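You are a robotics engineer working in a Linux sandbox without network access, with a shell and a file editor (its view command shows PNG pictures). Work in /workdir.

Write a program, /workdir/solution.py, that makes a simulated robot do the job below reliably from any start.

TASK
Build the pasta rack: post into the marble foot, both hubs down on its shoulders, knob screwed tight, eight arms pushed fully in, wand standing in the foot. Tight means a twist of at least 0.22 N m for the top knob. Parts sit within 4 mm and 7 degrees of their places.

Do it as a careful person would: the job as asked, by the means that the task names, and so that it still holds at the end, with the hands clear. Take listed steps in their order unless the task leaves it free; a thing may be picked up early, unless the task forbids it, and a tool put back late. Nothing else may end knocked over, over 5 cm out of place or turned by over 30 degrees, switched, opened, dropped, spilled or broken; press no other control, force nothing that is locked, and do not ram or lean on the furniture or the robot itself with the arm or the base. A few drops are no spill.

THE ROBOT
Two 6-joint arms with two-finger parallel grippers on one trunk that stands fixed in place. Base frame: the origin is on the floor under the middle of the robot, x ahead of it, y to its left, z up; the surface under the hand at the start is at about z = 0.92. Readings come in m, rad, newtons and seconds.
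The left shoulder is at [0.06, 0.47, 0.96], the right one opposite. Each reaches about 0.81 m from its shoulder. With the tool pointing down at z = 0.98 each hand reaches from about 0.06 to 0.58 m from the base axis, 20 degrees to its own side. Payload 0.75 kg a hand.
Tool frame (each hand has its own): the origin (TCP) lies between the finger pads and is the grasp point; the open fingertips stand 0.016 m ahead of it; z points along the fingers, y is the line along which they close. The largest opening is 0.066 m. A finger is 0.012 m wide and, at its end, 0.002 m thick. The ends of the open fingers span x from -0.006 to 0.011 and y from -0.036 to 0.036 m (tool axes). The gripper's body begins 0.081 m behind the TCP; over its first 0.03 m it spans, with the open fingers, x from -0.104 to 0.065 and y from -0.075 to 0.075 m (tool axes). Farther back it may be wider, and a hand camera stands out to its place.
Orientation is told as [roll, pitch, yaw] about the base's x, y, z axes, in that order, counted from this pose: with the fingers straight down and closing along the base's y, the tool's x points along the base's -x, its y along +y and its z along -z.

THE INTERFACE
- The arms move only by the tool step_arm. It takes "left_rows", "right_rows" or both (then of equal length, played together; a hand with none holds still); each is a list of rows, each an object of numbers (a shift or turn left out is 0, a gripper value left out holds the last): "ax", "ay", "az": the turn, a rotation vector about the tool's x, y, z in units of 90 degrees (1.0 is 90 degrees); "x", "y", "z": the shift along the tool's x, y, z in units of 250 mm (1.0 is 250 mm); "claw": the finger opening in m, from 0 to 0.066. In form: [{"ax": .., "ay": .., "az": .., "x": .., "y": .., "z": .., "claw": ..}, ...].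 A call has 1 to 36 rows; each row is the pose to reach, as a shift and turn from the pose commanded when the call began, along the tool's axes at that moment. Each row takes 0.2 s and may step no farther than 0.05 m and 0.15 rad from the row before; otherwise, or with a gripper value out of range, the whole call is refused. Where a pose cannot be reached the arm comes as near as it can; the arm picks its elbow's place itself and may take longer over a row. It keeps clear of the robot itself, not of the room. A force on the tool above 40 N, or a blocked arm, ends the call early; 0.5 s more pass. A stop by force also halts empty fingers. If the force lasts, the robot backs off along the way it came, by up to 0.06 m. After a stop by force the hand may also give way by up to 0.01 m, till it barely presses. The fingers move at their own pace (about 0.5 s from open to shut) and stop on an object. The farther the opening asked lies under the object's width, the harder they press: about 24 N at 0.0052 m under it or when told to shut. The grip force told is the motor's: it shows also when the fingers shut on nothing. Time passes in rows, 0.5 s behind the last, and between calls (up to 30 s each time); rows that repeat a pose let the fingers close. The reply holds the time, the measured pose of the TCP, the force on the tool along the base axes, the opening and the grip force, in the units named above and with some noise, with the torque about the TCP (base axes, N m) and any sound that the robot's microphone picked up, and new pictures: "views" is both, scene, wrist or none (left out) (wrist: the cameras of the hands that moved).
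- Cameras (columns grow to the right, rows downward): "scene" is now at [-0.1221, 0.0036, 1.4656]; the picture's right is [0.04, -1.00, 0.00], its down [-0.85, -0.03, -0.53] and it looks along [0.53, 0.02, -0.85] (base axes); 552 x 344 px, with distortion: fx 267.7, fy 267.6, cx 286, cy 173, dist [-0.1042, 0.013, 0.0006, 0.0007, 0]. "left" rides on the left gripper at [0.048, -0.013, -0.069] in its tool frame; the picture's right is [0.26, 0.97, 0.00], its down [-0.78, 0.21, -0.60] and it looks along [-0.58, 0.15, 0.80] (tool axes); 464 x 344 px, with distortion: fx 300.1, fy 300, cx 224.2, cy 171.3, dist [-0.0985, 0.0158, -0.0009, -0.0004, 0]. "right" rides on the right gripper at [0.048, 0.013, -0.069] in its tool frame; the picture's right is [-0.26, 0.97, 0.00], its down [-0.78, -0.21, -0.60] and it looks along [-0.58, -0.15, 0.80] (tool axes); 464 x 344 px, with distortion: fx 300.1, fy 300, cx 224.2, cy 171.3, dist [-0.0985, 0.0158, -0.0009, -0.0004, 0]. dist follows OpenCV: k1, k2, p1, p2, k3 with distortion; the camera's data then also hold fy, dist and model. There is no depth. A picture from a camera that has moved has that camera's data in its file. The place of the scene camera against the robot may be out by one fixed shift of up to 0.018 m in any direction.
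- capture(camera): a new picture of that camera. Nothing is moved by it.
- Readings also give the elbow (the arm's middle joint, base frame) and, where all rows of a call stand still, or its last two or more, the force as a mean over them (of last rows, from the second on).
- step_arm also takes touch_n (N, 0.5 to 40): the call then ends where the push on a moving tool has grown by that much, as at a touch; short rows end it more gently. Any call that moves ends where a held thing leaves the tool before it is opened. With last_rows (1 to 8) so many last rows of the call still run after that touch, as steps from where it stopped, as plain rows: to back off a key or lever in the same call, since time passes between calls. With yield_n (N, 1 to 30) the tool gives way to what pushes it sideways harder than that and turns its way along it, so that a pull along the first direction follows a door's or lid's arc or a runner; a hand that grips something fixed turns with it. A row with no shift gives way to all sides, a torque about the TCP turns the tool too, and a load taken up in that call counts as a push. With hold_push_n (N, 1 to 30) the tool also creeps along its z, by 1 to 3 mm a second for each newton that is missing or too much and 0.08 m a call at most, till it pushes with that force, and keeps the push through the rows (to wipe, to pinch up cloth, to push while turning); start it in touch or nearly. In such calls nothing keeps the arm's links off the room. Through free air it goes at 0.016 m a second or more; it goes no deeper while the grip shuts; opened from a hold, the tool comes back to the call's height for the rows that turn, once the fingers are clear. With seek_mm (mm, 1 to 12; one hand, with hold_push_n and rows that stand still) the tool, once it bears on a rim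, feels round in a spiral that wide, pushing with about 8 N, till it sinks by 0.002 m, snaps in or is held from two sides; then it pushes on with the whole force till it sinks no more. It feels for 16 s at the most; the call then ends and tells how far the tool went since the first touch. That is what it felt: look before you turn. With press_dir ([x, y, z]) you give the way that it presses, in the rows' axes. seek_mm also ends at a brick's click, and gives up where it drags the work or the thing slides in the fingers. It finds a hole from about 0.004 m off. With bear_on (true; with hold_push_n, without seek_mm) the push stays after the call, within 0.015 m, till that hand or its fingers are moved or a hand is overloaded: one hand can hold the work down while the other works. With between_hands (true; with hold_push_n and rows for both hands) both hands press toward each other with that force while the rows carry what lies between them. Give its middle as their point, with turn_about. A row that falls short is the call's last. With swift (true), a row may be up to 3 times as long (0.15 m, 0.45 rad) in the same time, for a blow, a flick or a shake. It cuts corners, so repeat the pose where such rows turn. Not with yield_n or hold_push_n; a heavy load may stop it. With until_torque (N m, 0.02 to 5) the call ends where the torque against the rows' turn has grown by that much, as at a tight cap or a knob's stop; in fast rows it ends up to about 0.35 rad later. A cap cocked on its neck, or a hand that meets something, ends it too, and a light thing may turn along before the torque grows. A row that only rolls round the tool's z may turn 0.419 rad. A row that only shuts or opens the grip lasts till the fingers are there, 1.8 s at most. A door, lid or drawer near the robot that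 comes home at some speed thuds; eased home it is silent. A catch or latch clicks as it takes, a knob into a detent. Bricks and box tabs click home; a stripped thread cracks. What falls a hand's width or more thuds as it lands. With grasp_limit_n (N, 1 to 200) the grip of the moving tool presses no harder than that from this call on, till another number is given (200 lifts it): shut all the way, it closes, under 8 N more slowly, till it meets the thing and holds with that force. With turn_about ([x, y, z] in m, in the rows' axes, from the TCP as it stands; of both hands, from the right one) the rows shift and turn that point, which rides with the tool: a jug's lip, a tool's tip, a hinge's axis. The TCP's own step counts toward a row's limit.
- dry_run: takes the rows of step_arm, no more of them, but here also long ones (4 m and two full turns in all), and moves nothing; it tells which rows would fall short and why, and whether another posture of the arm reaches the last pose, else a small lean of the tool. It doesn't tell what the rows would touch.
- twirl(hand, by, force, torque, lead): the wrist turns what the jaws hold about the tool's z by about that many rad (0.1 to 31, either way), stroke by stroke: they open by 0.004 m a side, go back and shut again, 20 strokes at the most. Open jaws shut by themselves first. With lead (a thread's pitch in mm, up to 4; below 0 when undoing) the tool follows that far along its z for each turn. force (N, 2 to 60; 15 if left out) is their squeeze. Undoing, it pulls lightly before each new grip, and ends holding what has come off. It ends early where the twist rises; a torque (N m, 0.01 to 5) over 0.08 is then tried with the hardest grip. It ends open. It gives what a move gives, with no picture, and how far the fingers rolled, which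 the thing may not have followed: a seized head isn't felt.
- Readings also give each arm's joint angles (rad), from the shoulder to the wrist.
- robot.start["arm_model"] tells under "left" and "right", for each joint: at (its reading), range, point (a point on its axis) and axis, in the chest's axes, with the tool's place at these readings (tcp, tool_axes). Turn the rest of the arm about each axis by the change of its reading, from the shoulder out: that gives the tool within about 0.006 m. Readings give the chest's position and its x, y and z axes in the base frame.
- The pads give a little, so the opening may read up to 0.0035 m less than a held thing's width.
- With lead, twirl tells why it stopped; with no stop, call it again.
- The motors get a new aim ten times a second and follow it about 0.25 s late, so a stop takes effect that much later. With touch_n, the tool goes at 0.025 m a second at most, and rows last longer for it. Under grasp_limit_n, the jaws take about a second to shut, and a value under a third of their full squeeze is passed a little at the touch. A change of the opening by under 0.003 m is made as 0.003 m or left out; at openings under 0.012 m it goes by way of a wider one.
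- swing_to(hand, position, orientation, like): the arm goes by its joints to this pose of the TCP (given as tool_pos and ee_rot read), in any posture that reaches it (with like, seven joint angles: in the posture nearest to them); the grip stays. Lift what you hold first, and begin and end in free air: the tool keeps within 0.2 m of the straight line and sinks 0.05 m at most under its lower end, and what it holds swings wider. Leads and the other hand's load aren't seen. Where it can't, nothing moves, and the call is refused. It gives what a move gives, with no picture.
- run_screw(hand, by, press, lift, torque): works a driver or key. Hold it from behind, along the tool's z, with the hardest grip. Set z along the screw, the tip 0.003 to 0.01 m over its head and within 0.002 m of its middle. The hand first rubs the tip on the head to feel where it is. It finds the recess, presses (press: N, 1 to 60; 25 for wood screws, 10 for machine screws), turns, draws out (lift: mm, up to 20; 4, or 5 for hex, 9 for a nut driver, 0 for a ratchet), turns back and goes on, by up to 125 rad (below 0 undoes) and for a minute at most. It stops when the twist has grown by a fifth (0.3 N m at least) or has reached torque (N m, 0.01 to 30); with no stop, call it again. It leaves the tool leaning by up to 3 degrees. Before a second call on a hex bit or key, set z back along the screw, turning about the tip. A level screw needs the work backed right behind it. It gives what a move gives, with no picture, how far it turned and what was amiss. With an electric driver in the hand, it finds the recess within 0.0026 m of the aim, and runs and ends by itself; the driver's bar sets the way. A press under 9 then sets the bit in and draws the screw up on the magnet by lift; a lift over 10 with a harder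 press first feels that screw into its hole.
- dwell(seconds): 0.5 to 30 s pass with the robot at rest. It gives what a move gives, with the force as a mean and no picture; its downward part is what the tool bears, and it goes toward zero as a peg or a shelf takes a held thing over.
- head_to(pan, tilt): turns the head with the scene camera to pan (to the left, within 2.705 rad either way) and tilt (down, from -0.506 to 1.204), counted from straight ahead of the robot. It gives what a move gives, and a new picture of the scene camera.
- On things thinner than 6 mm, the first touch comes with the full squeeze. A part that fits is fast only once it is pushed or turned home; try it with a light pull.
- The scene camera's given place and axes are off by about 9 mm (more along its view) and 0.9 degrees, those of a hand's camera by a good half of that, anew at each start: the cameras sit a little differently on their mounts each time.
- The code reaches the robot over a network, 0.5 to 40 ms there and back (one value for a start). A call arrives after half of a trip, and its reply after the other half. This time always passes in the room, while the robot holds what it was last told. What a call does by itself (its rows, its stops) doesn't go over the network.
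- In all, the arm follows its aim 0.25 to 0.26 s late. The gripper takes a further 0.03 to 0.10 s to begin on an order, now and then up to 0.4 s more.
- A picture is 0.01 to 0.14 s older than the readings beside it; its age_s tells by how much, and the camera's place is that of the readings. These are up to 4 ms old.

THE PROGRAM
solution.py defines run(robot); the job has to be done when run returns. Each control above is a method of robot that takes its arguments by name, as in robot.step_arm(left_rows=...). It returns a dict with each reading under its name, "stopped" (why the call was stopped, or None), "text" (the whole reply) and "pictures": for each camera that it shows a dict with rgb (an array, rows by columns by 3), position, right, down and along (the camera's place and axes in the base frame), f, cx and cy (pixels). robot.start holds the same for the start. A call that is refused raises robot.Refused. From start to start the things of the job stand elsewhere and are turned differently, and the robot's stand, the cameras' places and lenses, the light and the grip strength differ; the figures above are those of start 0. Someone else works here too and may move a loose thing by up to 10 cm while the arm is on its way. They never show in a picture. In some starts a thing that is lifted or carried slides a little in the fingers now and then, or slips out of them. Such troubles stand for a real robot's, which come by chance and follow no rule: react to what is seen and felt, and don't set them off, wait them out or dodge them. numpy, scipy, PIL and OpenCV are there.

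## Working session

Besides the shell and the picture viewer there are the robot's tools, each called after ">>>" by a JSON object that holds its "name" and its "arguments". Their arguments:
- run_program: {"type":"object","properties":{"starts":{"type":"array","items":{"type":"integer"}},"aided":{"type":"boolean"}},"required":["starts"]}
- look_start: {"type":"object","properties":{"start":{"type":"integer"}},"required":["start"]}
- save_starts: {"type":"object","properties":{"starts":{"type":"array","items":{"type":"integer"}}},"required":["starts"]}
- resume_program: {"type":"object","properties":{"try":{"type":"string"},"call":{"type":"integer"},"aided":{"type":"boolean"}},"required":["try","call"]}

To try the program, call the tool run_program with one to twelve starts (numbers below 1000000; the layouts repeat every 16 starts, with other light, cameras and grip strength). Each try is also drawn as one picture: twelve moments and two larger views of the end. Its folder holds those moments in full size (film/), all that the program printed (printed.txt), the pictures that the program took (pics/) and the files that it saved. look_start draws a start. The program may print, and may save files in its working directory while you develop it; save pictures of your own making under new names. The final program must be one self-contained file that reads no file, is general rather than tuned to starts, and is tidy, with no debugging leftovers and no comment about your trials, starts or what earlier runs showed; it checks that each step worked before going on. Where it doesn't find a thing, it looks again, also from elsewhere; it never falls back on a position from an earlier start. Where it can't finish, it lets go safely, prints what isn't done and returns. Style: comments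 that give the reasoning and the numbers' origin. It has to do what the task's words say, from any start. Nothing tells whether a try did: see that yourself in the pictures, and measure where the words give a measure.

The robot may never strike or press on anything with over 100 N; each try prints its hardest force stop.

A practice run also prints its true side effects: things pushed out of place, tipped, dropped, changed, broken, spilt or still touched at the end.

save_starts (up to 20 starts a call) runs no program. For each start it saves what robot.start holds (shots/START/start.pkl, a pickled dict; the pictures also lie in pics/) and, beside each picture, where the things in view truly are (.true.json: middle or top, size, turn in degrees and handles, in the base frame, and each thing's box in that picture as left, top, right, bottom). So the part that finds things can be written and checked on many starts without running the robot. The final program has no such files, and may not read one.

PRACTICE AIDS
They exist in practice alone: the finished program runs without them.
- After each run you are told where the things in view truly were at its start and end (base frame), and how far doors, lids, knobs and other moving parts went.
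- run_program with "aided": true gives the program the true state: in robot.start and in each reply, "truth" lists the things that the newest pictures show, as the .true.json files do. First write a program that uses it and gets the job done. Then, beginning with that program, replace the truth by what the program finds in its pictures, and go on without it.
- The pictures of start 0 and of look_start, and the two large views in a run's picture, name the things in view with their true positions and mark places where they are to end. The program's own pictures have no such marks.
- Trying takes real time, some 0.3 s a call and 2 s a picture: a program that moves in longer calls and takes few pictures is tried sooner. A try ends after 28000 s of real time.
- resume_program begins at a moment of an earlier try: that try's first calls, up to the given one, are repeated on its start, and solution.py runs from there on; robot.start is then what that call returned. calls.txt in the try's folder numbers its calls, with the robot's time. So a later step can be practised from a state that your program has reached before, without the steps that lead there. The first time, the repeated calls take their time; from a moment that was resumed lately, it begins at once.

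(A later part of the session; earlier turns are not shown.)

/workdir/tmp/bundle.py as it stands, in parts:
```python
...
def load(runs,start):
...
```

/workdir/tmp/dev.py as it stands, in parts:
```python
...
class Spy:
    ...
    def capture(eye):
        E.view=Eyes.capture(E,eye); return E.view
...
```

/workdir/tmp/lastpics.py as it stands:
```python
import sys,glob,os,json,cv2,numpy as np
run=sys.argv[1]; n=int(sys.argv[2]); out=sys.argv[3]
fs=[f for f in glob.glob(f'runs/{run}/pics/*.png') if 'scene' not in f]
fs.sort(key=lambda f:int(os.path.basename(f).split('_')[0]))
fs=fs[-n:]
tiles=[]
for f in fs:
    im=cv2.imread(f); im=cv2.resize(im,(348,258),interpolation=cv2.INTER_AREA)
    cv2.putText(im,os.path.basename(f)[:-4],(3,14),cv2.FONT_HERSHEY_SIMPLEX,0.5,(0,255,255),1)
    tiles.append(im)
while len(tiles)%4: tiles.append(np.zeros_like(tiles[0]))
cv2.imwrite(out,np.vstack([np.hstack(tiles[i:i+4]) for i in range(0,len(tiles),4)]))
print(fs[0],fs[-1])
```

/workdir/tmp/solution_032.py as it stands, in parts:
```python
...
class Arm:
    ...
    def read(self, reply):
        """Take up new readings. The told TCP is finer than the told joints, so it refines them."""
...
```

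View /workdir/tmp/a.png

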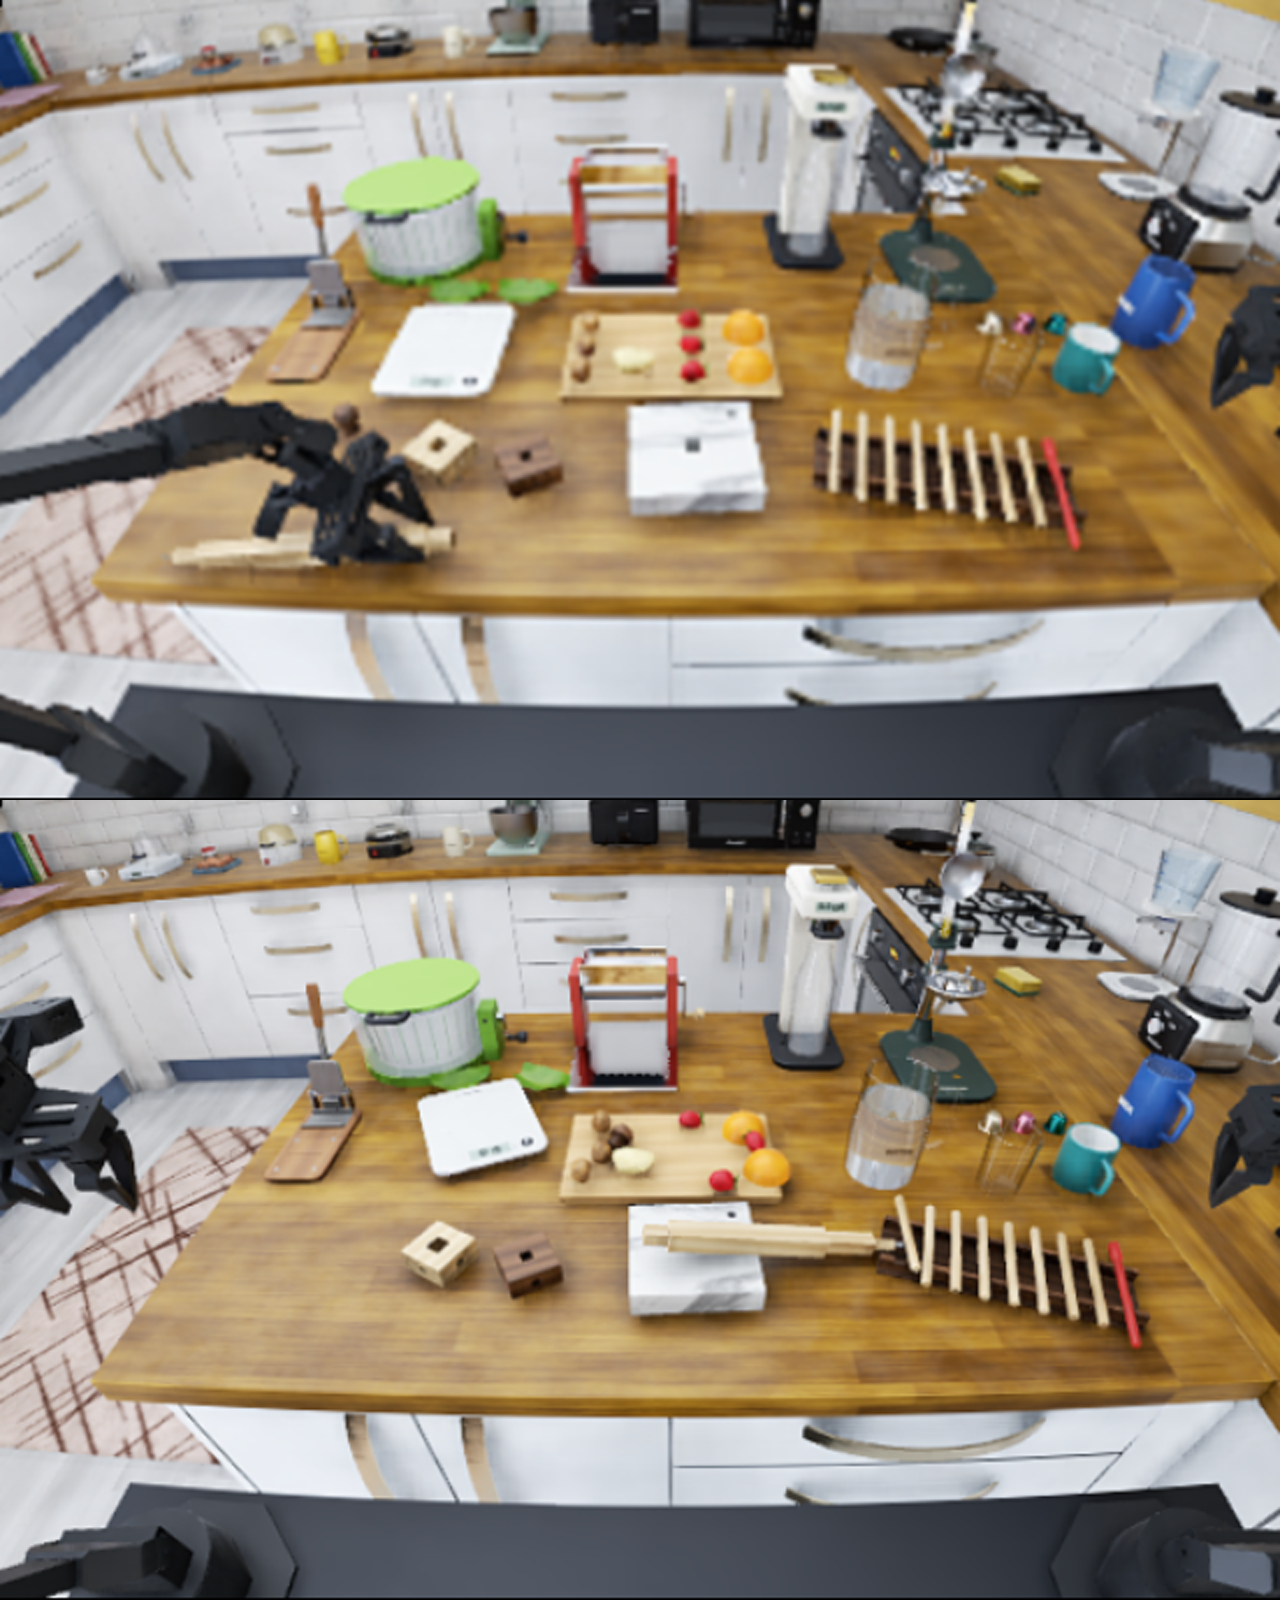

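```bash
cd /workdir && cat > solution.py <<'E'
def run(robot):
    s=robot.start
    print({k:v for k,v in s.items() if k.startswith('left_')})
    for c in ('scene','left','right'):
        r=robot.capture(camera=c)
    r=robot.dwell(seconds=2)
    print({k:v for k,v in r.items() if k.startswith('left_')})
    for c in ('scene','left'):
        r=robot.capture(camera=c)
E
sed -n 80,140p tmp/dev.py
```

```text
def record_looks(H,sc=2):
    """Draws every look with the fitted edges."""
    E=H.eyes
    def capture(eye):
        E.view=Eyes.capture(E,eye); return E.view
    E.capture=capture
    def look(eye,wanted=(),*a,**k):
        r=Eyes.look(E,eye,wanted,*a,**k); im=draw(E,E.view,list(H.things)+([eye.fingers] if eye is not E.head else []),sc)
        cv2.putText(im,f"{H.robot.n} {eye.name} {[t.name for t in r]}/{len(wanted)}",(4,18),0,.6,(0,255,255),2); cv2.imwrite(f'look_{H.robot.n:04d}.jpg',im,[1,80]); return r
    E.look=look
def mmdeg(t): return np.round(t/U6,1)
def short(x):
    if isinstance(x,(Thing,Arm)): return x.name
    if isinstance(x,Choice): return f'<{x.arm.name} w{x.grips.width*1e3:.0f} g{x.grip} s{x.score:.1f}>' if x.grips else '<>'
    if isinstance(x,Seat): return f'@{x.parent.name}:{heading((x.parent.pose()@x.local)[:3,2])/DEG:.0f}' if x.parent.known else '@?'
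    if isinstance(x,(list,set,tuple)): return '['+' '.join(map(short,x))+']' if len(x)<9 else '[..]'
    if isinstance(x,(float,np.floating)): return f'{x*1e3:.1f}m' if abs(x)<0.13 else f'{x:.2f}'
    if isinstance(x,np.ndarray): return str(np.round(x,2)) if x.size<7 else '..'
    if isinstance(x,View): return 'view:'+x.eye.name
    return str(x) if isinstance(x,(int,bool,str,np.bool_,type(None))) else ''
LOG=[]; DEPTH=[0]; T0=time.time()
def log(R,s):
    line=f"{R.n:4d} {R.clock:5.0f}s {time.process_time():4.0f}c "+'  '*DEPTH[0]+s
    with open('trace.txt','a') as f: f.write(line+'\n')
def trace(R,cls,name,note=None,enter=True):
    f=getattr(cls,name) if cls else globals()[name]
    def g(*a,**k):
        args=' '.join(filter(None,map(short,a[1:])))
        if enter: log(R,f'{name} {args}')
        DEPTH[0]+=1
        try: r=f(*a,**k)
        except Stuck as e:
            DEPTH[0]-=1; log(R,f'{name} !! {e}'); raise
        DEPTH[0]-=1
        if note or not enter: log(R,f'{name}{"" if enter else " "+args} -> {short(r)} {note(*a) if note else ""}')
        return r
    setattr(cls,name,g) if cls else globals().__setitem__(name,g)
def instrument(R,J,pictures=True):
    H=J.hands
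    if pictures: record_looks(H,1.5)
    of=Job.fit
    def fit(s,part,seat):
        save_state(s,f'{R.n:04d}'); return of(s,part,seat)
    Job.fit=fit
    err=lambda F,*a: f'err {mmdeg(F.error())} F{np.round(F.arm.force)}'
    oi=Job.inspect
    def inspect(s):
        save_state(s,f'{R.n:04d}'); return oi(s)
    Job.inspect=inspect
    for n in('fit','calibrate','tighten','push_again','inspect','finish','straighten'): trace(R,Job,n)
    trace(R,Job,'is_crooked',lambda s,p: f'{mmdeg(p.offset())}',False)
    trace(R,Job,'sits',lambda s,p,*a: f'{mmdeg(p.offset())}',False)
    for n in('take','hand_over','put_down','examine'): trace(R,Hands,n)
    trace(R,Hands,'survey',lambda s,e,p: f'{np.round(p.centre(),3)} z{np.round(p.pose()[:3,2],2)}'+vs_truth(R,p))
    oc=Plan.contrast
    def contrast(s,th,T):
        r=oc(s,th,T)
        if sys._getframe(1).f_code.co_name=='shows': log(R,f'contrast {r:.2f}'+vs_truth(R,th)); cv2.imwrite(f'look_{R.n:04d}.jpg',draw(H.eyes,s.view,H.things,1.5),[1,80])
        return r
    Plan.contrast=contrast
    ob=Hands.back_off
```

>>> {"name": "resume_program", "arguments": {"try": "032_start106", "call": 46}}

```text
start 106: the program ran to its end; ended at 131 s after 6 calls; force stops 0; side effects: pr post is still touched; picture: runs/033_start106/film.png
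truly, at the start (base frame, m): marble foot middle [0.434, -0.027, 0.937], turned 2.0 degrees; rack post middle [0.312, 0.305, 0.933], turned 96.0 degrees; pale hub middle [0.44, 0.281, 0.935], turned 150.0 degrees; dark hub middle [0.422, 0.17, 0.935], turned 117.0 degrees; rack arm middle [0.439, -0.198, 0.941], turned -13.0 degrees; rack arm middle [0.432, -0.23, 0.941], turned -13.0 degrees; rack arm middle [0.424, -0.262, 0.941], turned -13.0 degrees; rack arm middle [0.417, -0.294, 0.941], turned -13.0 degrees; rack arm middle [0.409, -0.326, 0.941], turned -13.0 degrees; rack arm middle [0.402, -0.358, 0.941], turned -13.0 degrees; rack arm middle [0.394, -0.391, 0.941], turned -13.0 degrees; rack arm middle [0.387, -0.423, 0.941], turned -13.0 degrees; red wand middle [0.372, -0.453, 0.941], turned -103.0 degrees; top knob middle [0.496, 0.42, 0.939], turned 4.0 degrees; notched rest middle [0.409, -0.327, 0.93], turned -103.0 degrees; water jug middle [0.62, -0.32, 1.0], turned -90.0 degrees
truly, at the end (base frame, m): marble foot middle [0.434, -0.027, 0.937], turned 2.0 degrees; rack post middle [0.3, 0.396, 0.966], turned 97.0 degrees; pale hub middle [0.44, 0.281, 0.935], turned 150.0 degrees; dark hub middle [0.422, 0.17, 0.935], turned 117.0 degrees; rack arm middle [0.439, -0.198, 0.941], turned -13.0 degrees; rack arm middle [0.432, -0.23, 0.941], turned -13.0 degrees; rack arm middle [0.424, -0.262, 0.941], turned -13.0 degrees; rack arm middle [0.417, -0.294, 0.941], turned -13.0 degrees; rack arm middle [0.409, -0.326, 0.941], turned -13.0 degrees; rack arm middle [0.402, -0.358, 0.941], turned -13.0 degrees; rack arm middle [0.394, -0.391, 0.941], turned -13.0 degrees; rack arm middle [0.387, -0.423, 0.941], turned -13.0 degrees; red wand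 middle [0.372, -0.453, 0.941], turned -103.0 degrees; walnut middle [0.58, 0.12, 0.951], turned -168.0 degrees; notched rest middle [0.409, -0.327, 0.93], turned -103.0 degrees; kitchen scale middle [0.66, 0.33, 0.929], turned -90.0 degrees
truly, parts that move: soda maker gas button slides from 0 (shut) to 7 (open) mm: -0 at the start, -0 to -0 on the way, -0 at the end
{'left_tool_pos': [0.3104, 0.2753, 1.0001], 'left_ee_rot': [0.031, 0.506, 1.714], 'left_wrist_force': [0.5, 0.6, -7.7], 'left_moment': [-0.2, -0.14, 0.09], 'left_gripper_width': 0.0254, 'left_finger_force': 25.2, 'left_joint angles': [0.384, -0.276, 0.0, 2.152, 0.515, 1.082, 1.885], 'left_elbow': [0.0371, 0.4791, 1.2651]}
{'left_tool_pos': [0.3111, 0.2751, 1.002], 'left_ee_rot': [0.028, 0.508, 1.712], 'left_wrist_force': [0.1, -1.4, -7.2], 'left_mean force': [0.02, -0.77, -6.89], 'left_moment': [-0.19, -0.13, 0.1], 'left_gripper_width': 0.0254, 'left_finger_force': 24.4, 'left_joint angles': [0.384, -0.278, 0.0, 2.147, 0.515, 1.084, 1.885], 'left_elbow': [0.0371, 0.4791, 1.2651]}
```

```bash
cd /workdir && cp tmp/solution_032.py solution.py && ls runs/033_start106/pics | tr '\n' ' ' && python3 - <<'E'
import cv2,numpy as np,glob
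r='runs/032_start106/pics/'
a=[cv2.imread(r+n+'.png') for n in ('008_scene','047_scene','056_scene')]+[cv2.imread(sorted(glob.glob('runs/033_start106/pics/*scene.png'))[-1])]
a=[cv2.resize(x[110:300,0:330],None,fx=2,fy=2,interpolation=cv2.INTER_CUBIC) for x in a]
b=[cv2.imread(r+'049_left.png'),cv2.imread(sorted(glob.glob('runs/033_start106/pics/*left.png'))[-1])]
b=[cv2.resize(x,(660,489)) for x in b]
cv2.imwrite('tmp/a.png',np.vstack([np.hstack(a[:2]),np.hstack(a[2:]),np.hstack(b)]))
E
```

```text
061_scene.json 061_scene.png 062_left.json 062_left.png 063_right.json 063_right.png 065_scene.json 065_scene.png 066_left.json 066_left.png 
```

View /workdir/tmp/a.png

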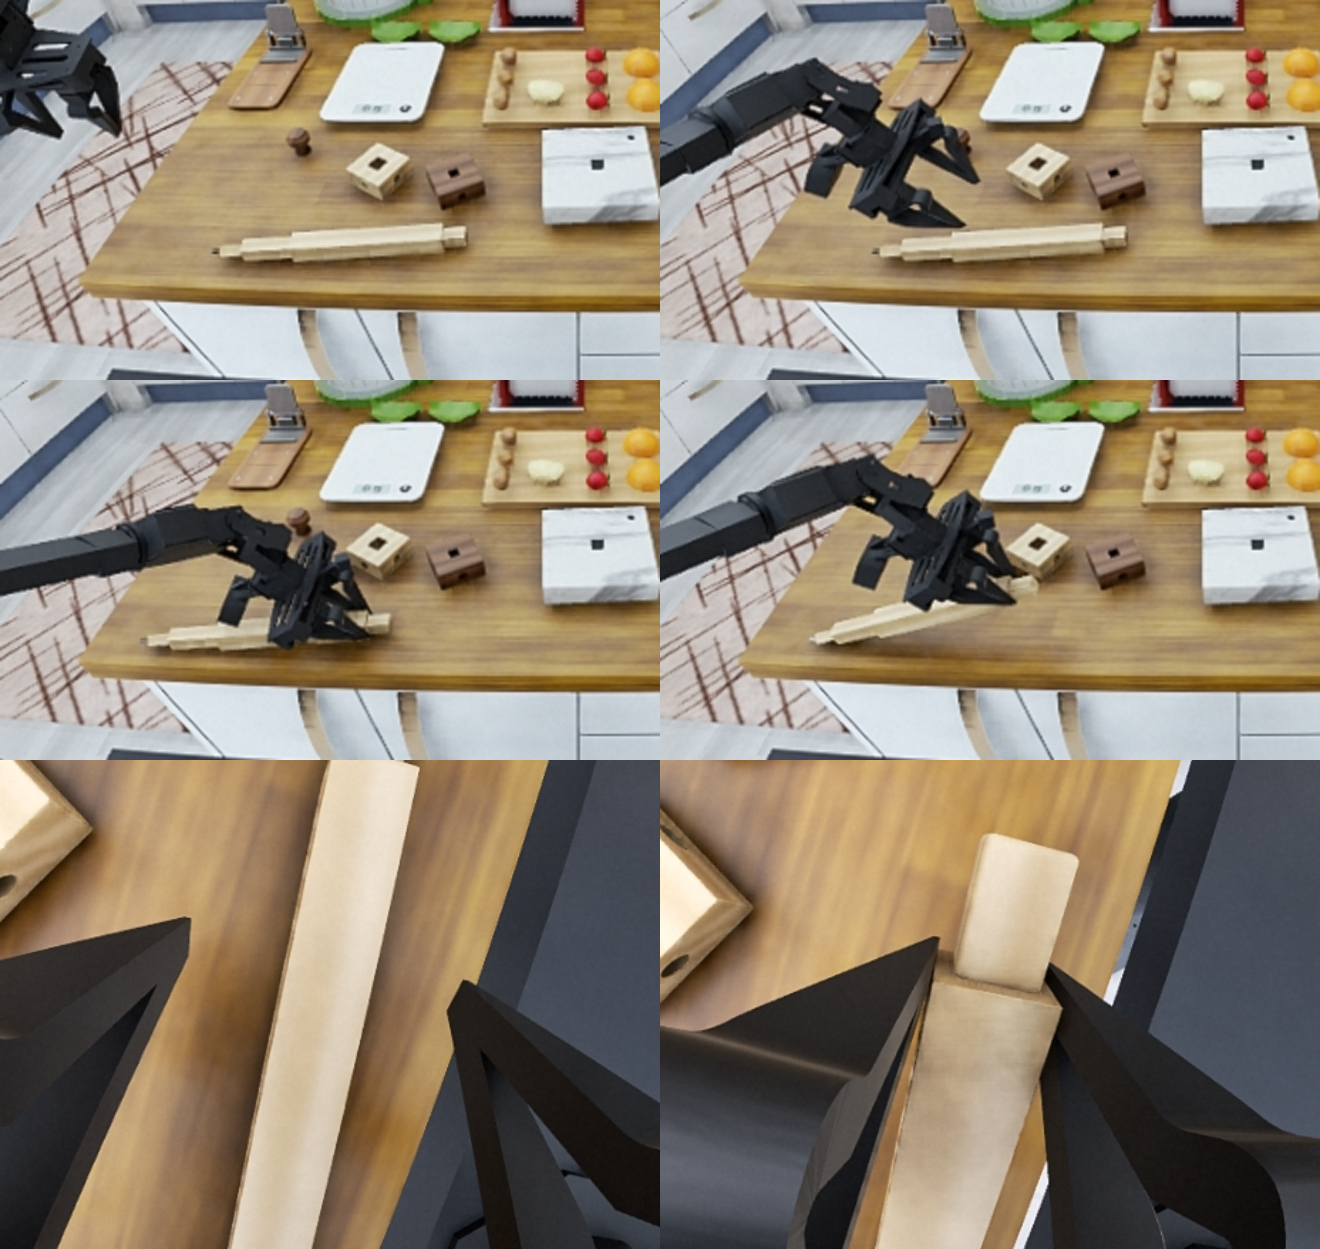

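```bash
cd /workdir && cat > tmp/endx.py <<'E'
import numpy as np
def show(D):
  for s,(p,py,d,dy,rods,f,fy,w) in D.items():
    out=[]
    for x,y,z,yaw in rods:
        c,h,z0=(p,py,1162) if z<1200 else (d,dy,1227)
        v=np.array([x-c[0],y-c[1]]); a=np.degrees(np.arctan2(v[1],v[0])); e=(a-h+45)%90-45
        r=np.hypot(*v); ey=(yaw-h+45)%90-45
        out.append(f'{r:.1f}/{r*np.radians(e):+.1f}/{ey:+d}/{z-z0}')
    ww=''
    if w:
        v=np.array(w[:2])-f; t=np.radians(fy); ww=f'wand {v[0]*np.cos(t)+v[1]*np.sin(t):.1f},{-v[0]*np.sin(t)+v[1]*np.cos(t):.1f}'
    print(s,' '.join(out),ww)
E
cat > tmp/end32.py <<'E'
exec(open('tmp/endx.py').read())
show({
98:((429,-32),83,(429,-32),-143,[(495,19,1224,37),(440,50,1159,82),(379,35,1223,-53),(480,-97,1224,128),(347,-22,1158,-7),(419,-114,1159,83),(362,-81,1223,37)],(430,-31),-97,(372,-77)),
99:((399,-12),-176,(399,-13),139,[(452,50,1223,50),(481,-7,1159,-177),(392,70,1159,-85),(461,-67,1224,-41),(337,42,1224,139),(405,-95,1159,94),(316,-19,1159,-176),(344,-75,1224,-132)],(398,-13),94,(446,43)),
100:((379,2),6,(379,3),-38,[(429,69,1223,-127),(370,85,1159,-83),(446,-46,1224,-37),(314,53,1224,143),(387,-80,1159,96),(297,-9,1159,-172),(329,-64,1223,-126)],(379,2),97,(424,60)),
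101:((404,7),-155,(403,7),70,[(432,85,1224,-110),(479,40,1159,23),(481,-22,1224,-21),(368,82,1159,116),(438,-68,1158,115),(326,37,1223,-22),(374,-70,1224,69),(329,-28,1159,-155)],(403,7),-155,(335,33)),
102:((420,1),-94,(420,1),-49,[(483,54,1224,-140),(425,84,1159,86),(502,-5,1159,176),(366,63,1223,130),(475,-62,1223,-48),(337,6,1158,-4),(413,-82,1159,-94),(357,-53,1223,41)],(420,0),86,(475,48)),
103:((365,-8),101,(366,-8),56,[(413,61,1224,56),(447,8,1159,11),(348,73,1159,-77),(435,-55,1224,-34),(299,40,1224,-36),(381,-89,1158,-79),(284,-25,1158,-168),(320,-77,1224,57)],(366,-8),102,(406,54)),
104:((403,11),-70,(403,11),-25,[(438,86,1224,-115),(481,39,1159,-160),(375,89,1159,109),(478,-23,1223,-24),(328,46,1224,-25),(430,-67,1159,109),(325,-17,1158,20),(368,-64,1223,65)],(403,11),-69,(373,-56)),
105:((414,-2),-157,(415,-2),-24,[(449,73,1224,66),(491,30,1159,22),(382,74,1159,113),(490,-37,1223,-25),(339,31,1224,-23),(448,-78,1159,114),(338,-33,1158,-158),(379,-77,1223,65)],(415,-2),-157,(347,26)),
107:((417,18),-107,(417,18),-152,[(491,55,1223,26),(442,98,1159,73),(378,92,1223,-62),(457,-54,1224,119),(338,42,1160,-17),(395,-61,1159,74),(344,-20,1225,27)],(417,18),-107,(354,-19)),
108:((462,-24),83,(462,-24),-52,[(528,27,1223,-142),(473,59,1159,-98),(544,-33,1159,-6),(412,42,1223,127),(514,-89,1223,-51),(380,-13,1158,-6),(453,-106,1159,84),(397,-75,1225,38)],(463,-23),82,(521,21)),
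109:((419,-61),-127,(419,-61),-83,[(470,5,1159,52),(501,-52,1224,-174),(409,21,1224,-83),(485,-111,1159,143),(354,-10,1158,-39),(430,-143,1223,98),(337,-70,1225,6),(368,-126,1159,-128)],(419,-61),51,(493,-53)),
})
E
python3 tmp/end32.py; python3 tmp/lastpics.py 032_start98 16 tmp/last.png
```

```text
98 83.4/+1.0/+0/-3 82.7/-0.9/-1/-3 83.6/-0.4/+0/-4 82.6/+1.6/+1/-3 82.6/+0.1/+0/-4 82.6/+0.1/+0/-3 83.0/-1.2/+0/-4 wand 52.7,-52.0
99 82.3/+1.3/+1/-4 82.2/-0.7/-1/-3 82.3/+1.3/+1/-3 82.2/-0.1/+0/-3 82.9/-0.8/+0/-3 83.2/+0.2/+0/-3 83.3/+1.2/+0/-3 82.9/-0.8/-1/-3 wand 52.5,-51.8
100 82.8/+1.2/+1/-4 83.5/+0.3/+1/-3 83.0/+2.6/+1/-3 82.0/+0.6/+1/-3 82.4/-0.6/+0/-3 82.7/+2.4/+2/-3 83.6/+1.8/+2/-4 wand 52.1,-51.7
101 83.2/-0.6/+0/-3 81.9/-1.8/-2/-3 83.2/-0.6/-1/-3 83.2/+0.9/+1/-3 82.3/-0.9/+0/-4 82.6/-1.9/-2/-4 82.3/-0.9/-1/-3 82.8/+0.0/+0/-3 wand 50.6,-52.3
102 82.3/-1.3/-1/-3 83.2/+0.8/+0/-3 82.2/-0.3/+0/-3 82.2/+0.1/-1/-4 83.6/+0.2/+1/-4 83.2/+0.8/+0/-4 83.3/-1.2/+0/-3 83.0/-0.6/+0/-4 wand 51.7,-51.5
103 83.5/-0.4/+0/-3 83.5/+0.1/+0/-3 82.8/+1.2/+2/-3 83.5/-0.4/+0/-3 82.4/-2.3/-2/-3 82.6/+0.3/+0/-4 82.8/+1.2/+1/-4 82.9/+0.4/+1/-3 wand 52.3,-52.0
104 82.8/-0.0/+0/-3 82.9/-0.4/+0/-3 82.9/-0.4/-1/-3 82.3/+0.9/+1/-4 82.8/-0.0/+0/-3 82.5/-1.3/-1/-3 82.9/-0.4/+0/-4 82.8/-0.0/+0/-4 wand 51.8,-52.0
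105 82.3/-0.6/+0/-3 83.4/-0.6/-1/-3 82.5/-0.2/+0/-3 82.8/-1.5/-1/-4 82.9/+0.8/+1/-3 83.3/+1.6/+1/-3 82.1/-1.2/-1/-4 83.2/-2.4/-1/-4 wand 51.7,-52.3
107 82.7/-2.1/-2/-4 83.8/-0.5/+0/-3 83.6/-0.3/+0/-4 82.4/+1.5/+1/-3 82.6/+0.1/+0/-2 82.0/+2.1/+1/-3 82.3/-0.7/-1/-2 wand 53.8,-49.4
108 83.4/-0.4/+0/-4 83.7/-0.8/-1/-3 82.5/+1.1/+1/-3 82.8/-1.2/-1/-4 83.2/+1.0/+1/-4 82.7/-0.9/+1/-4 82.5/+1.1/+1/-3 82.6/+0.2/+0/-2 wand 51.6,-51.3
109 83.4/-1.0/-1/-3 82.5/-1.1/-1/-3 82.6/-0.1/+0/-3 82.8/-0.2/+0/-3 82.6/-1.6/-2/-4 82.7/+0.9/+1/-4 82.5/-1.1/-1/-2 82.6/-1.6/-1/-3 wand 52.8,-52.5
runs/032_start98/pics/2163_right.png runs/032_start98/pics/2194_right.png
```

View /workdir/runs/032_start98/film.png

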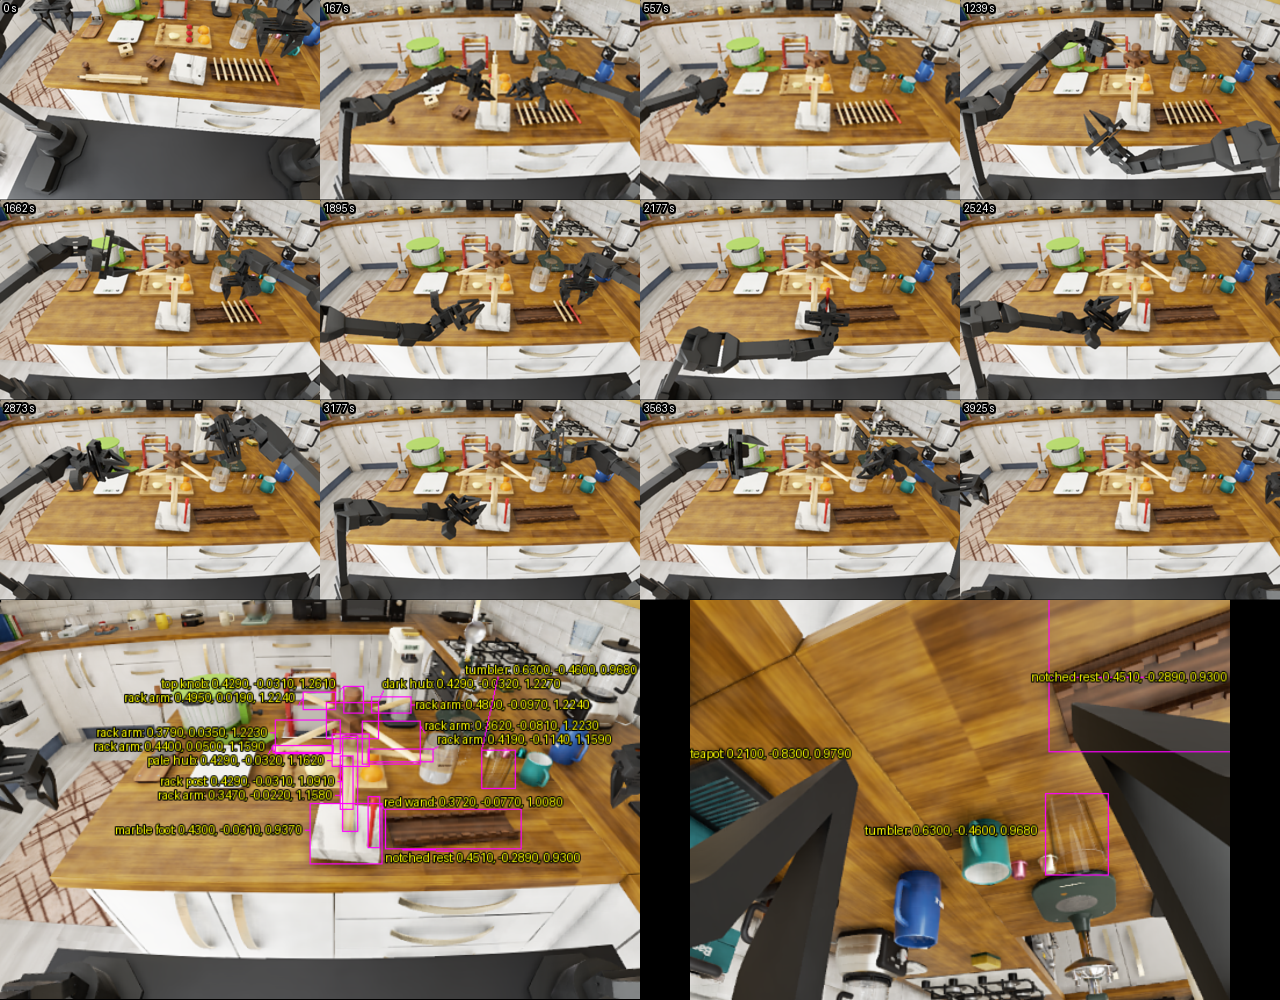

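```bash
cd /workdir && grep -n swing_to runs/032_start98/calls.txt; ls runs/032_start98/pics | grep scene.png | sort -n | tail -30 | tr '\n' ' '; python3 - <<'E'
L=[l.split() for l in open('runs/032_start98/calls.txt')]
import glob,os
pics=sorted((int(os.path.basename(f).split('_')[0]),os.path.basename(f)) for f in glob.glob('runs/032_start98/pics/*.png'))
pics=[p for p in pics if p[0]>0]
caps=[l for l in L if l[3] in('capture','head_to')]
print(len(pics),len(caps))
for l in L:
    if l[3]=='swing_to':
        n=int(l[0]); print(n,l[1],[(c[0],p[1]) for c,p in zip(caps,pics) if -25<int(c[0])-n<8])
E
```

```text
1:1 0.8 s swing_to
3:3 2.6 s swing_to
1157:1157 1939.3 s swing_to
1854:1854 3206.1 s swing_to
1085_scene.png 1096_scene.png 1140_scene.png 1150_scene.png 1190_scene.png 1203_scene.png 1213_scene.png 1265_scene.png 1275_scene.png 1315_scene.png 1341_scene.png 1397_scene.png 1423_scene.png 1453_scene.png 1484_scene.png 1503_scene.png 1535_scene.png 1571_scene.png 1619_scene.png 1646_scene.png 1693_scene.png 1729_scene.png 1756_scene.png 1809_scene.png 1852_scene.png 1886_scene.png 1953_scene.png 2003_scene.png 2054_scene.png 2130_scene.png 447 447
1 0.8 [('5', '005_scene.png'), ('8', '009_scene.png')]
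3 2.6 [('5', '005_scene.png'), ('8', '009_scene.png'), ('10', '012_left.png')]
1157 1939.3 [('1133', '1186_right.png'), ('1137', '1190_scene.png'), ('1139', '1192_right.png'), ('1150', '1203_scene.png'), ('1152', '1205_left.png'), ('1155', '1208_left.png'), ('1160', '1213_scene.png'), ('1163', '1216_left.png')]
1854 3206.1 [('1830', '1883_right.png'), ('1833', '1886_scene.png'), ('1835', '1888_right.png'), ('1849', '1902_right.png'), ('1851', '1904_right.png'), ('1857', '1910_right.png'), ('1859', '1912_right.png')]
```

```bash
cd /workdir && sed -n 1828,1860p runs/032_start98/calls.txt | tr '\n' ';' && python3 - <<'E'
import cv2,numpy as np,glob,json
r='runs/032_start98/pics/'
ns=('1886_scene','1888_right','1902_right','1904_right','1910_right','1912_right')
a=[]
for n in ns:
    x=cv2.resize(cv2.imread(r+n+'.png'),(464,344)); cv2.putText(x,n,(3,14),0,.5,(0,255,255),1); a.append(x)
    j=json.load(open(r+n+'.json')); print(n,j.get('position'),j.get('along'))
cv2.imwrite('tmp/a.png',np.vstack([np.hstack(a[:3]),np.hstack(a[3:])]))
E
cat > solution.py <<'E'
def run(robot):
    s=robot.start
    print(s['text'])
    print({k:v for k,v in s.items() if k.startswith('right_')})
    for c in ('scene','left','right'):
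        r=robot.capture(camera=c)
E
```

```text
1828 3161.9 s capture;1829 3165.1 s step_arm;1830 3165.1 s capture;1831 3174.1 s step_arm;1832 3177.2 s step_arm;1833 3177.3 s capture;1834 3178.0 s step_arm;1835 3178.0 s capture;1836 3179.1 s step_arm;1837 3180.0 s step_arm;1838 3181.3 s step_arm;1839 3182.6 s step_arm;1840 3183.9 s step_arm;1841 3184.8 s step_arm;1842 3185.7 s step_arm;1843 3186.7 s step_arm;1844 3187.6 s step_arm;1845 3188.9 s step_arm;1846 3190.8 s step_arm;1847 3191.7 s step_arm;1848 3196.9 s step_arm;1849 3196.9 s capture;1850 3202.2 s step_arm;1851 3202.2 s capture;1852 3204.3 s step_arm;1853 3205.4 s step_arm;1854 3206.1 s swing_to;1855 3207.2 s step_arm;1856 3213.5 s step_arm;1857 3213.5 s capture;1858 3219.7 s step_arm;1859 3219.7 s capture;1860 3221.5 s step_arm;1886_scene [-0.0998, -0.0002, 1.494] [0.7507, -0.0011, -0.6607]
1888_right [0.4963, -0.2797, 1.2323] [-0.268, 0.9514, 0.152]
1902_right [0.5416, -0.2188, 1.2245] [-0.4624, 0.856, -0.2311]
1904_right [0.5237, -0.222, 1.1926] [-0.2939, 0.9535, 0.067]
1910_right [0.5533, -0.2385, 1.3103] [-0.4891, 0.5679, -0.6619]
1912_right [0.5914, -0.2116, 1.1785] [-0.6907, 0.7154, 0.1051]
```

View /workdir/tmp/a.png

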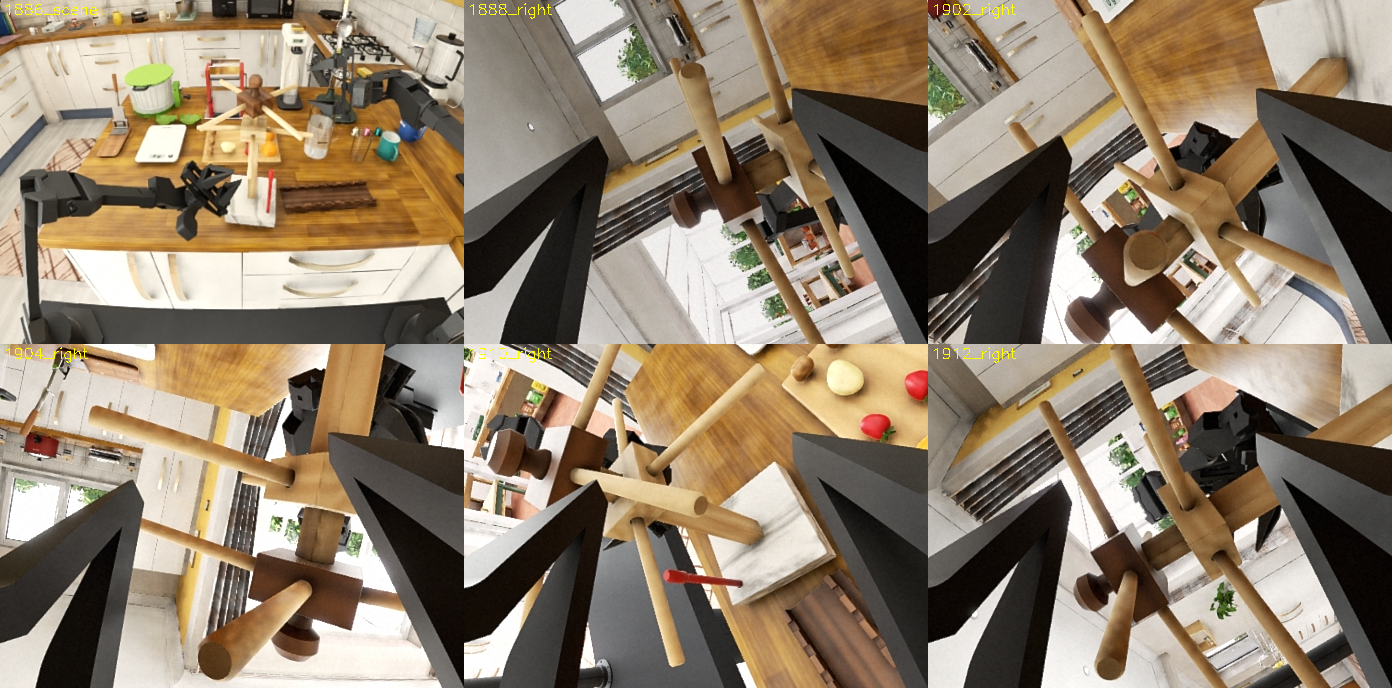

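>>> {"name": "resume_program", "arguments": {"try": "032_start98", "call": 1853}}

```text
start 98: the program ran to its end; ended at 3205 s after 3 calls; force stops 1, the hardest at 40 N; side effects: none; picture: runs/034_start98/film.png
truly, at the start (base frame, m): marble foot middle [0.43, -0.031, 0.937], turned -97.0 degrees; rack post middle [0.34, 0.305, 0.933], turned 91.0 degrees; pale hub middle [0.534, 0.288, 0.935], turned 118.0 degrees; dark hub middle [0.453, 0.123, 0.935], turned -26.0 degrees; rack arm middle [0.44, -0.158, 0.941], turned 5.0 degrees; rack arm middle [0.443, -0.191, 0.941], turned 5.0 degrees; rack arm middle [0.445, -0.224, 0.941], turned 5.0 degrees; rack arm middle [0.448, -0.257, 0.941], turned 5.0 degrees; rack arm middle [0.451, -0.29, 0.941], turned 5.0 degrees; rack arm middle [0.453, -0.323, 0.941], turned 5.0 degrees; rack arm middle [0.456, -0.356, 0.941], turned 5.0 degrees; rack arm middle [0.459, -0.388, 0.941], turned 5.0 degrees; red wand middle [0.454, -0.422, 0.941], turned -85.0 degrees; top knob middle [0.4, 0.45, 0.939], turned -165.0 degrees; notched rest middle [0.451, -0.291, 0.93], turned -85.0 degrees; water jug middle [0.67, -0.32, 1.0], turned -90.0 degrees
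truly, at the end (base frame, m): marble foot middle [0.43, -0.031, 0.937], turned -97.0 degrees; rack post middle [0.429, -0.031, 1.091], turned 82.0 degrees; pale hub middle [0.43, -0.031, 1.162], turned 83.0 degrees; dark hub middle [0.429, -0.032, 1.227], turned -143.0 degrees; rack arm middle [0.498, 0.018, 1.223], turned 36.0 degrees; rack arm middle [0.44, 0.051, 1.159], turned 83.0 degrees; rack arm middle [0.512, -0.041, 1.159], turned -7.0 degrees; rack arm middle [0.38, 0.035, 1.223], turned -54.0 degrees; rack arm middle [0.479, -0.098, 1.224], turned 127.0 degrees; rack arm middle [0.348, -0.021, 1.158], turned -7.0 degrees; rack arm middle [0.42, -0.113, 1.159], turned 83.0 degrees; rack arm middle [0.362, -0.08, 1.223], turned 36.0 degrees; red wand middle [0.372, -0.077, 1.008], turned 114.0 degrees; top knob middle [0.429, -0.031, 1.261], turned 43.0 degrees; orange half middle [0.65, -0.11, 0.951], turned -168.0 degrees; water jug middle [0.67, -0.32, 1.0], turned -90.0 degrees
truly, parts that move: peninsula top drawer slides from 0 (shut) to 395 (open) mm: 0 at the start, 0 to 0 on the way, 0 at the end
clock: 3205.4
left_tool_pos: [0.312, 0.0239, 1.1173]
left_ee_rot: [2.195, 0.139, 2.88]
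left_wrist_force: [2.1, 0.0, -0.4]
left_mean force: [1.63, -0.56, -0.58]
left_moment: [-0.12, -0.08, -0.11]
left_gripper_width: 0.0281
left_finger_force: 0.1
left_joint angles: [0.759, 0.503, 0.0, 1.766, 2.283, 1.7, 2.192]
left_elbow: [0.203, 0.3351, 1.1942]
right_tool_pos: [0.5029, -0.1581, 1.207]
right_ee_rot: [-0.646, -0.82, 2.508]
right_wrist_force: [-11.2, -3.1, -11.1]
right_mean force: [-11.66, -3.76, -10.5]
right_moment: [-0.05, -0.05, -0.02]
right_gripper_width: 0.0659
right_finger_force: 0.1
right_joint angles: [0.304, 0.665, 0.0, 0.358, -2.147, -1.737, 1.607]
right_elbow: [0.2811, -0.4009, 1.159]
left joints allow a turn about the tool's z of: [5.236, -0.873]
chest position: [-0.0, 0.0002, 0.9602]
chest axes: [[1.0, 0.0, 0.0], [0.0, 1.0, 0.0], [0.0, 0.0, 1.0]]
head pan, tilt: [-0.002, 0.723]
stops so far: 1, the hardest at 40 N
{'right_tool_pos': [0.5029, -0.1581, 1.207], 'right_ee_rot': [-0.646, -0.82, 2.508], 'right_wrist_force': [-11.2, -3.1, -11.1], 'right_mean force': [-11.66, -3.76, -10.5], 'right_moment': [-0.05, -0.05, -0.02], 'right_gripper_width': 0.0659, 'right_finger_force': 0.1, 'right_joint angles': [0.304, 0.665, 0.0, 0.358, -2.147, -1.737, 1.607], 'right_elbow': [0.2811, -0.4009, 1.159]}
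```

```bash
cd /workdir && cp tmp/solution_032.py solution.py && diff -r src tmp/src_032 && sed -n 140,220p tmp/dev.py
```

```text
    ob=Hands.back_off
    def back_off(s,arm,room):
        n=R.n; g=s.space(arm).gaps(arm.q)[0]; ob(s,arm,room)
        if R.n!=n: log(R,f'backed off {arm.name} gap {g*1e3:.0f}')
    Hands.back_off=back_off
    trace(R,Hands,'grasp',lambda s,p,c: f'w{c.arm.width*1e3:.1f} f{c.arm.grip:.0f}',False)
    trace(R,Hands,'close_in',lambda s,p,c: (f'in rod: at {np.round(carry(inverse(p.pose()),c.arm.pose()[:3,3])/MM)} along {np.round(c.arm.pose()[:3,2]@p.pose()[:3,:3],1)} closing z {c.arm.pose()[2,1]:.1f} off {mmdeg(p.offset())}' if p.seat else ''),False)
    trace(R,Hands,'fetch',None,False); trace(R,Hands,'watch',lambda s,a,t,o,p,*x: f'{s.eyes.doubt(s.eyes.doubt_between(t,o,p))*1e3:.2f}',False)
    of_=find
    def find_(e,v,p,stray=False):
        fallen=stray; r=of_(e,v,p,fallen); log(R,f'find {v.eye.name} {p.name} {fallen} -> {r} '+(f'{np.round(p.centre(),3)} z{np.round(p.pose()[:3,2],2)}'+vs_truth(R,p) if r else ''))
        if fallen: cv2.imwrite(f'look_{R.n:04d}.jpg',draw(e,v,e.things,1.5),[1,80])
        return r
    globals()['find']=find_
    ofh=find_in_hand
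    def fih(e,v,p):
        l0=p.local(); r=ofh(e,v,p); log(R,f'find_in_hand {p.name} -> {r} {mmdeg(twist_between(inverse(l0),inverse(p.local())))}'); return r
    globals()['find_in_hand']=fih
    trace(R,Eyes,'look',lambda *a: LASTFIT.pop() if LASTFIT else '',False)
    for n in('stage','enter','push_home'): trace(R,Fitting,n,err)
    for n in('creep','line_up','height_in_picture'): trace(R,Fitting,n,err,False)
    trace(R,Screwing,'stroke',lambda s,*a: f'n{len(s.angles)} {s.arm.name}',False)
    om,ol=Eyes.match,Eyes.look; fits=[]
    def match(s,view,thing,knocks=0,guessed=None):
        r=om(s,view,thing,knocks,guessed)
        if r[0]: fits.append((thing,f'{thing.name}{"*"+str(knocks) if knocks else ""}:{r[0].quality:.2f}/{r[0].count}/{r[0].surprise:.0f}'))
        return r
    def look(s,eye,wanted=(),*a,**k):
        fits.clear(); r=ol(s,eye,wanted,*a,**k); log(R,'     '+' '.join(x for t,x in fits if t in wanted or t.name=='fingers')+''.join(vs_truth(R,t) for t in wanted)); return r
    Eyes.match,Eyes.look=match,look
    oe=Eyes.learn; olo=Thing.loosen; ome=Eyes.measure
    def measure(s,view,thing,knocks=0,guessed=None):
        ks=[]; Thing.loosen=lambda t,k:(ks.append(k),olo(t,k))
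        try: r=ome(s,view,thing,knocks,guessed)
        finally: Thing.loosen=olo
        if ks and ks[0] and not guessed: fits.append((thing if knocks else view.eye.fingers,f'K{ks[0]}({thing.name})'))
        return r
    Eyes.measure=measure
LASTFIT=[]
def vs_truth(R,part):
    c=[np.array(t['centre']) for t in R.truth if 'centre' in t and t.get('name')==TRUE.get(part.name,'rack arm')]
    if not c or not part.known: return ''
    at=carry(part.pose(),part.middle+(0.0175*UP if part.name=='foot' else 0)); d=min((at-x for x in c),key=norm)
    return f' | {part.name} off {np.round(d/MM).astype(int)}'
def dev_run(robot,state=None,main=None):
    R=Spy(robot); J=Job(R)
    if state: load_state(J,state)
    instrument(R,J)
    class T(ValueError): pass
    ob=J.build
    def prn(*a):
        import traceback; e=sys.exc_info()[1]
        if e is not None and not isinstance(e,Stuck): log(R,'ODD '+traceback.format_exc())
        log(R,'PRINT '+' '.join(map(str,a))); __builtins__['print'](*[str(x)[:110] for x in a]) if isinstance(__builtins__,dict) else __builtins__.print(*[str(x)[:110] for x in a])
    globals()['print']=prn
    try:
        if main: main(R,J)
        else: J.build(); J.finish()
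    except Exception as e:
        import traceback; log(R,'CRASH '+traceback.format_exc()); print('CRASH',repr(e)[:150])
    finally:
        print(f'calls {R.n} pictures {R.pics} sim {R.clock:.0f}s cpu {time.process_time():.0f}s wall {time.time()-T0:.0f}s')
```

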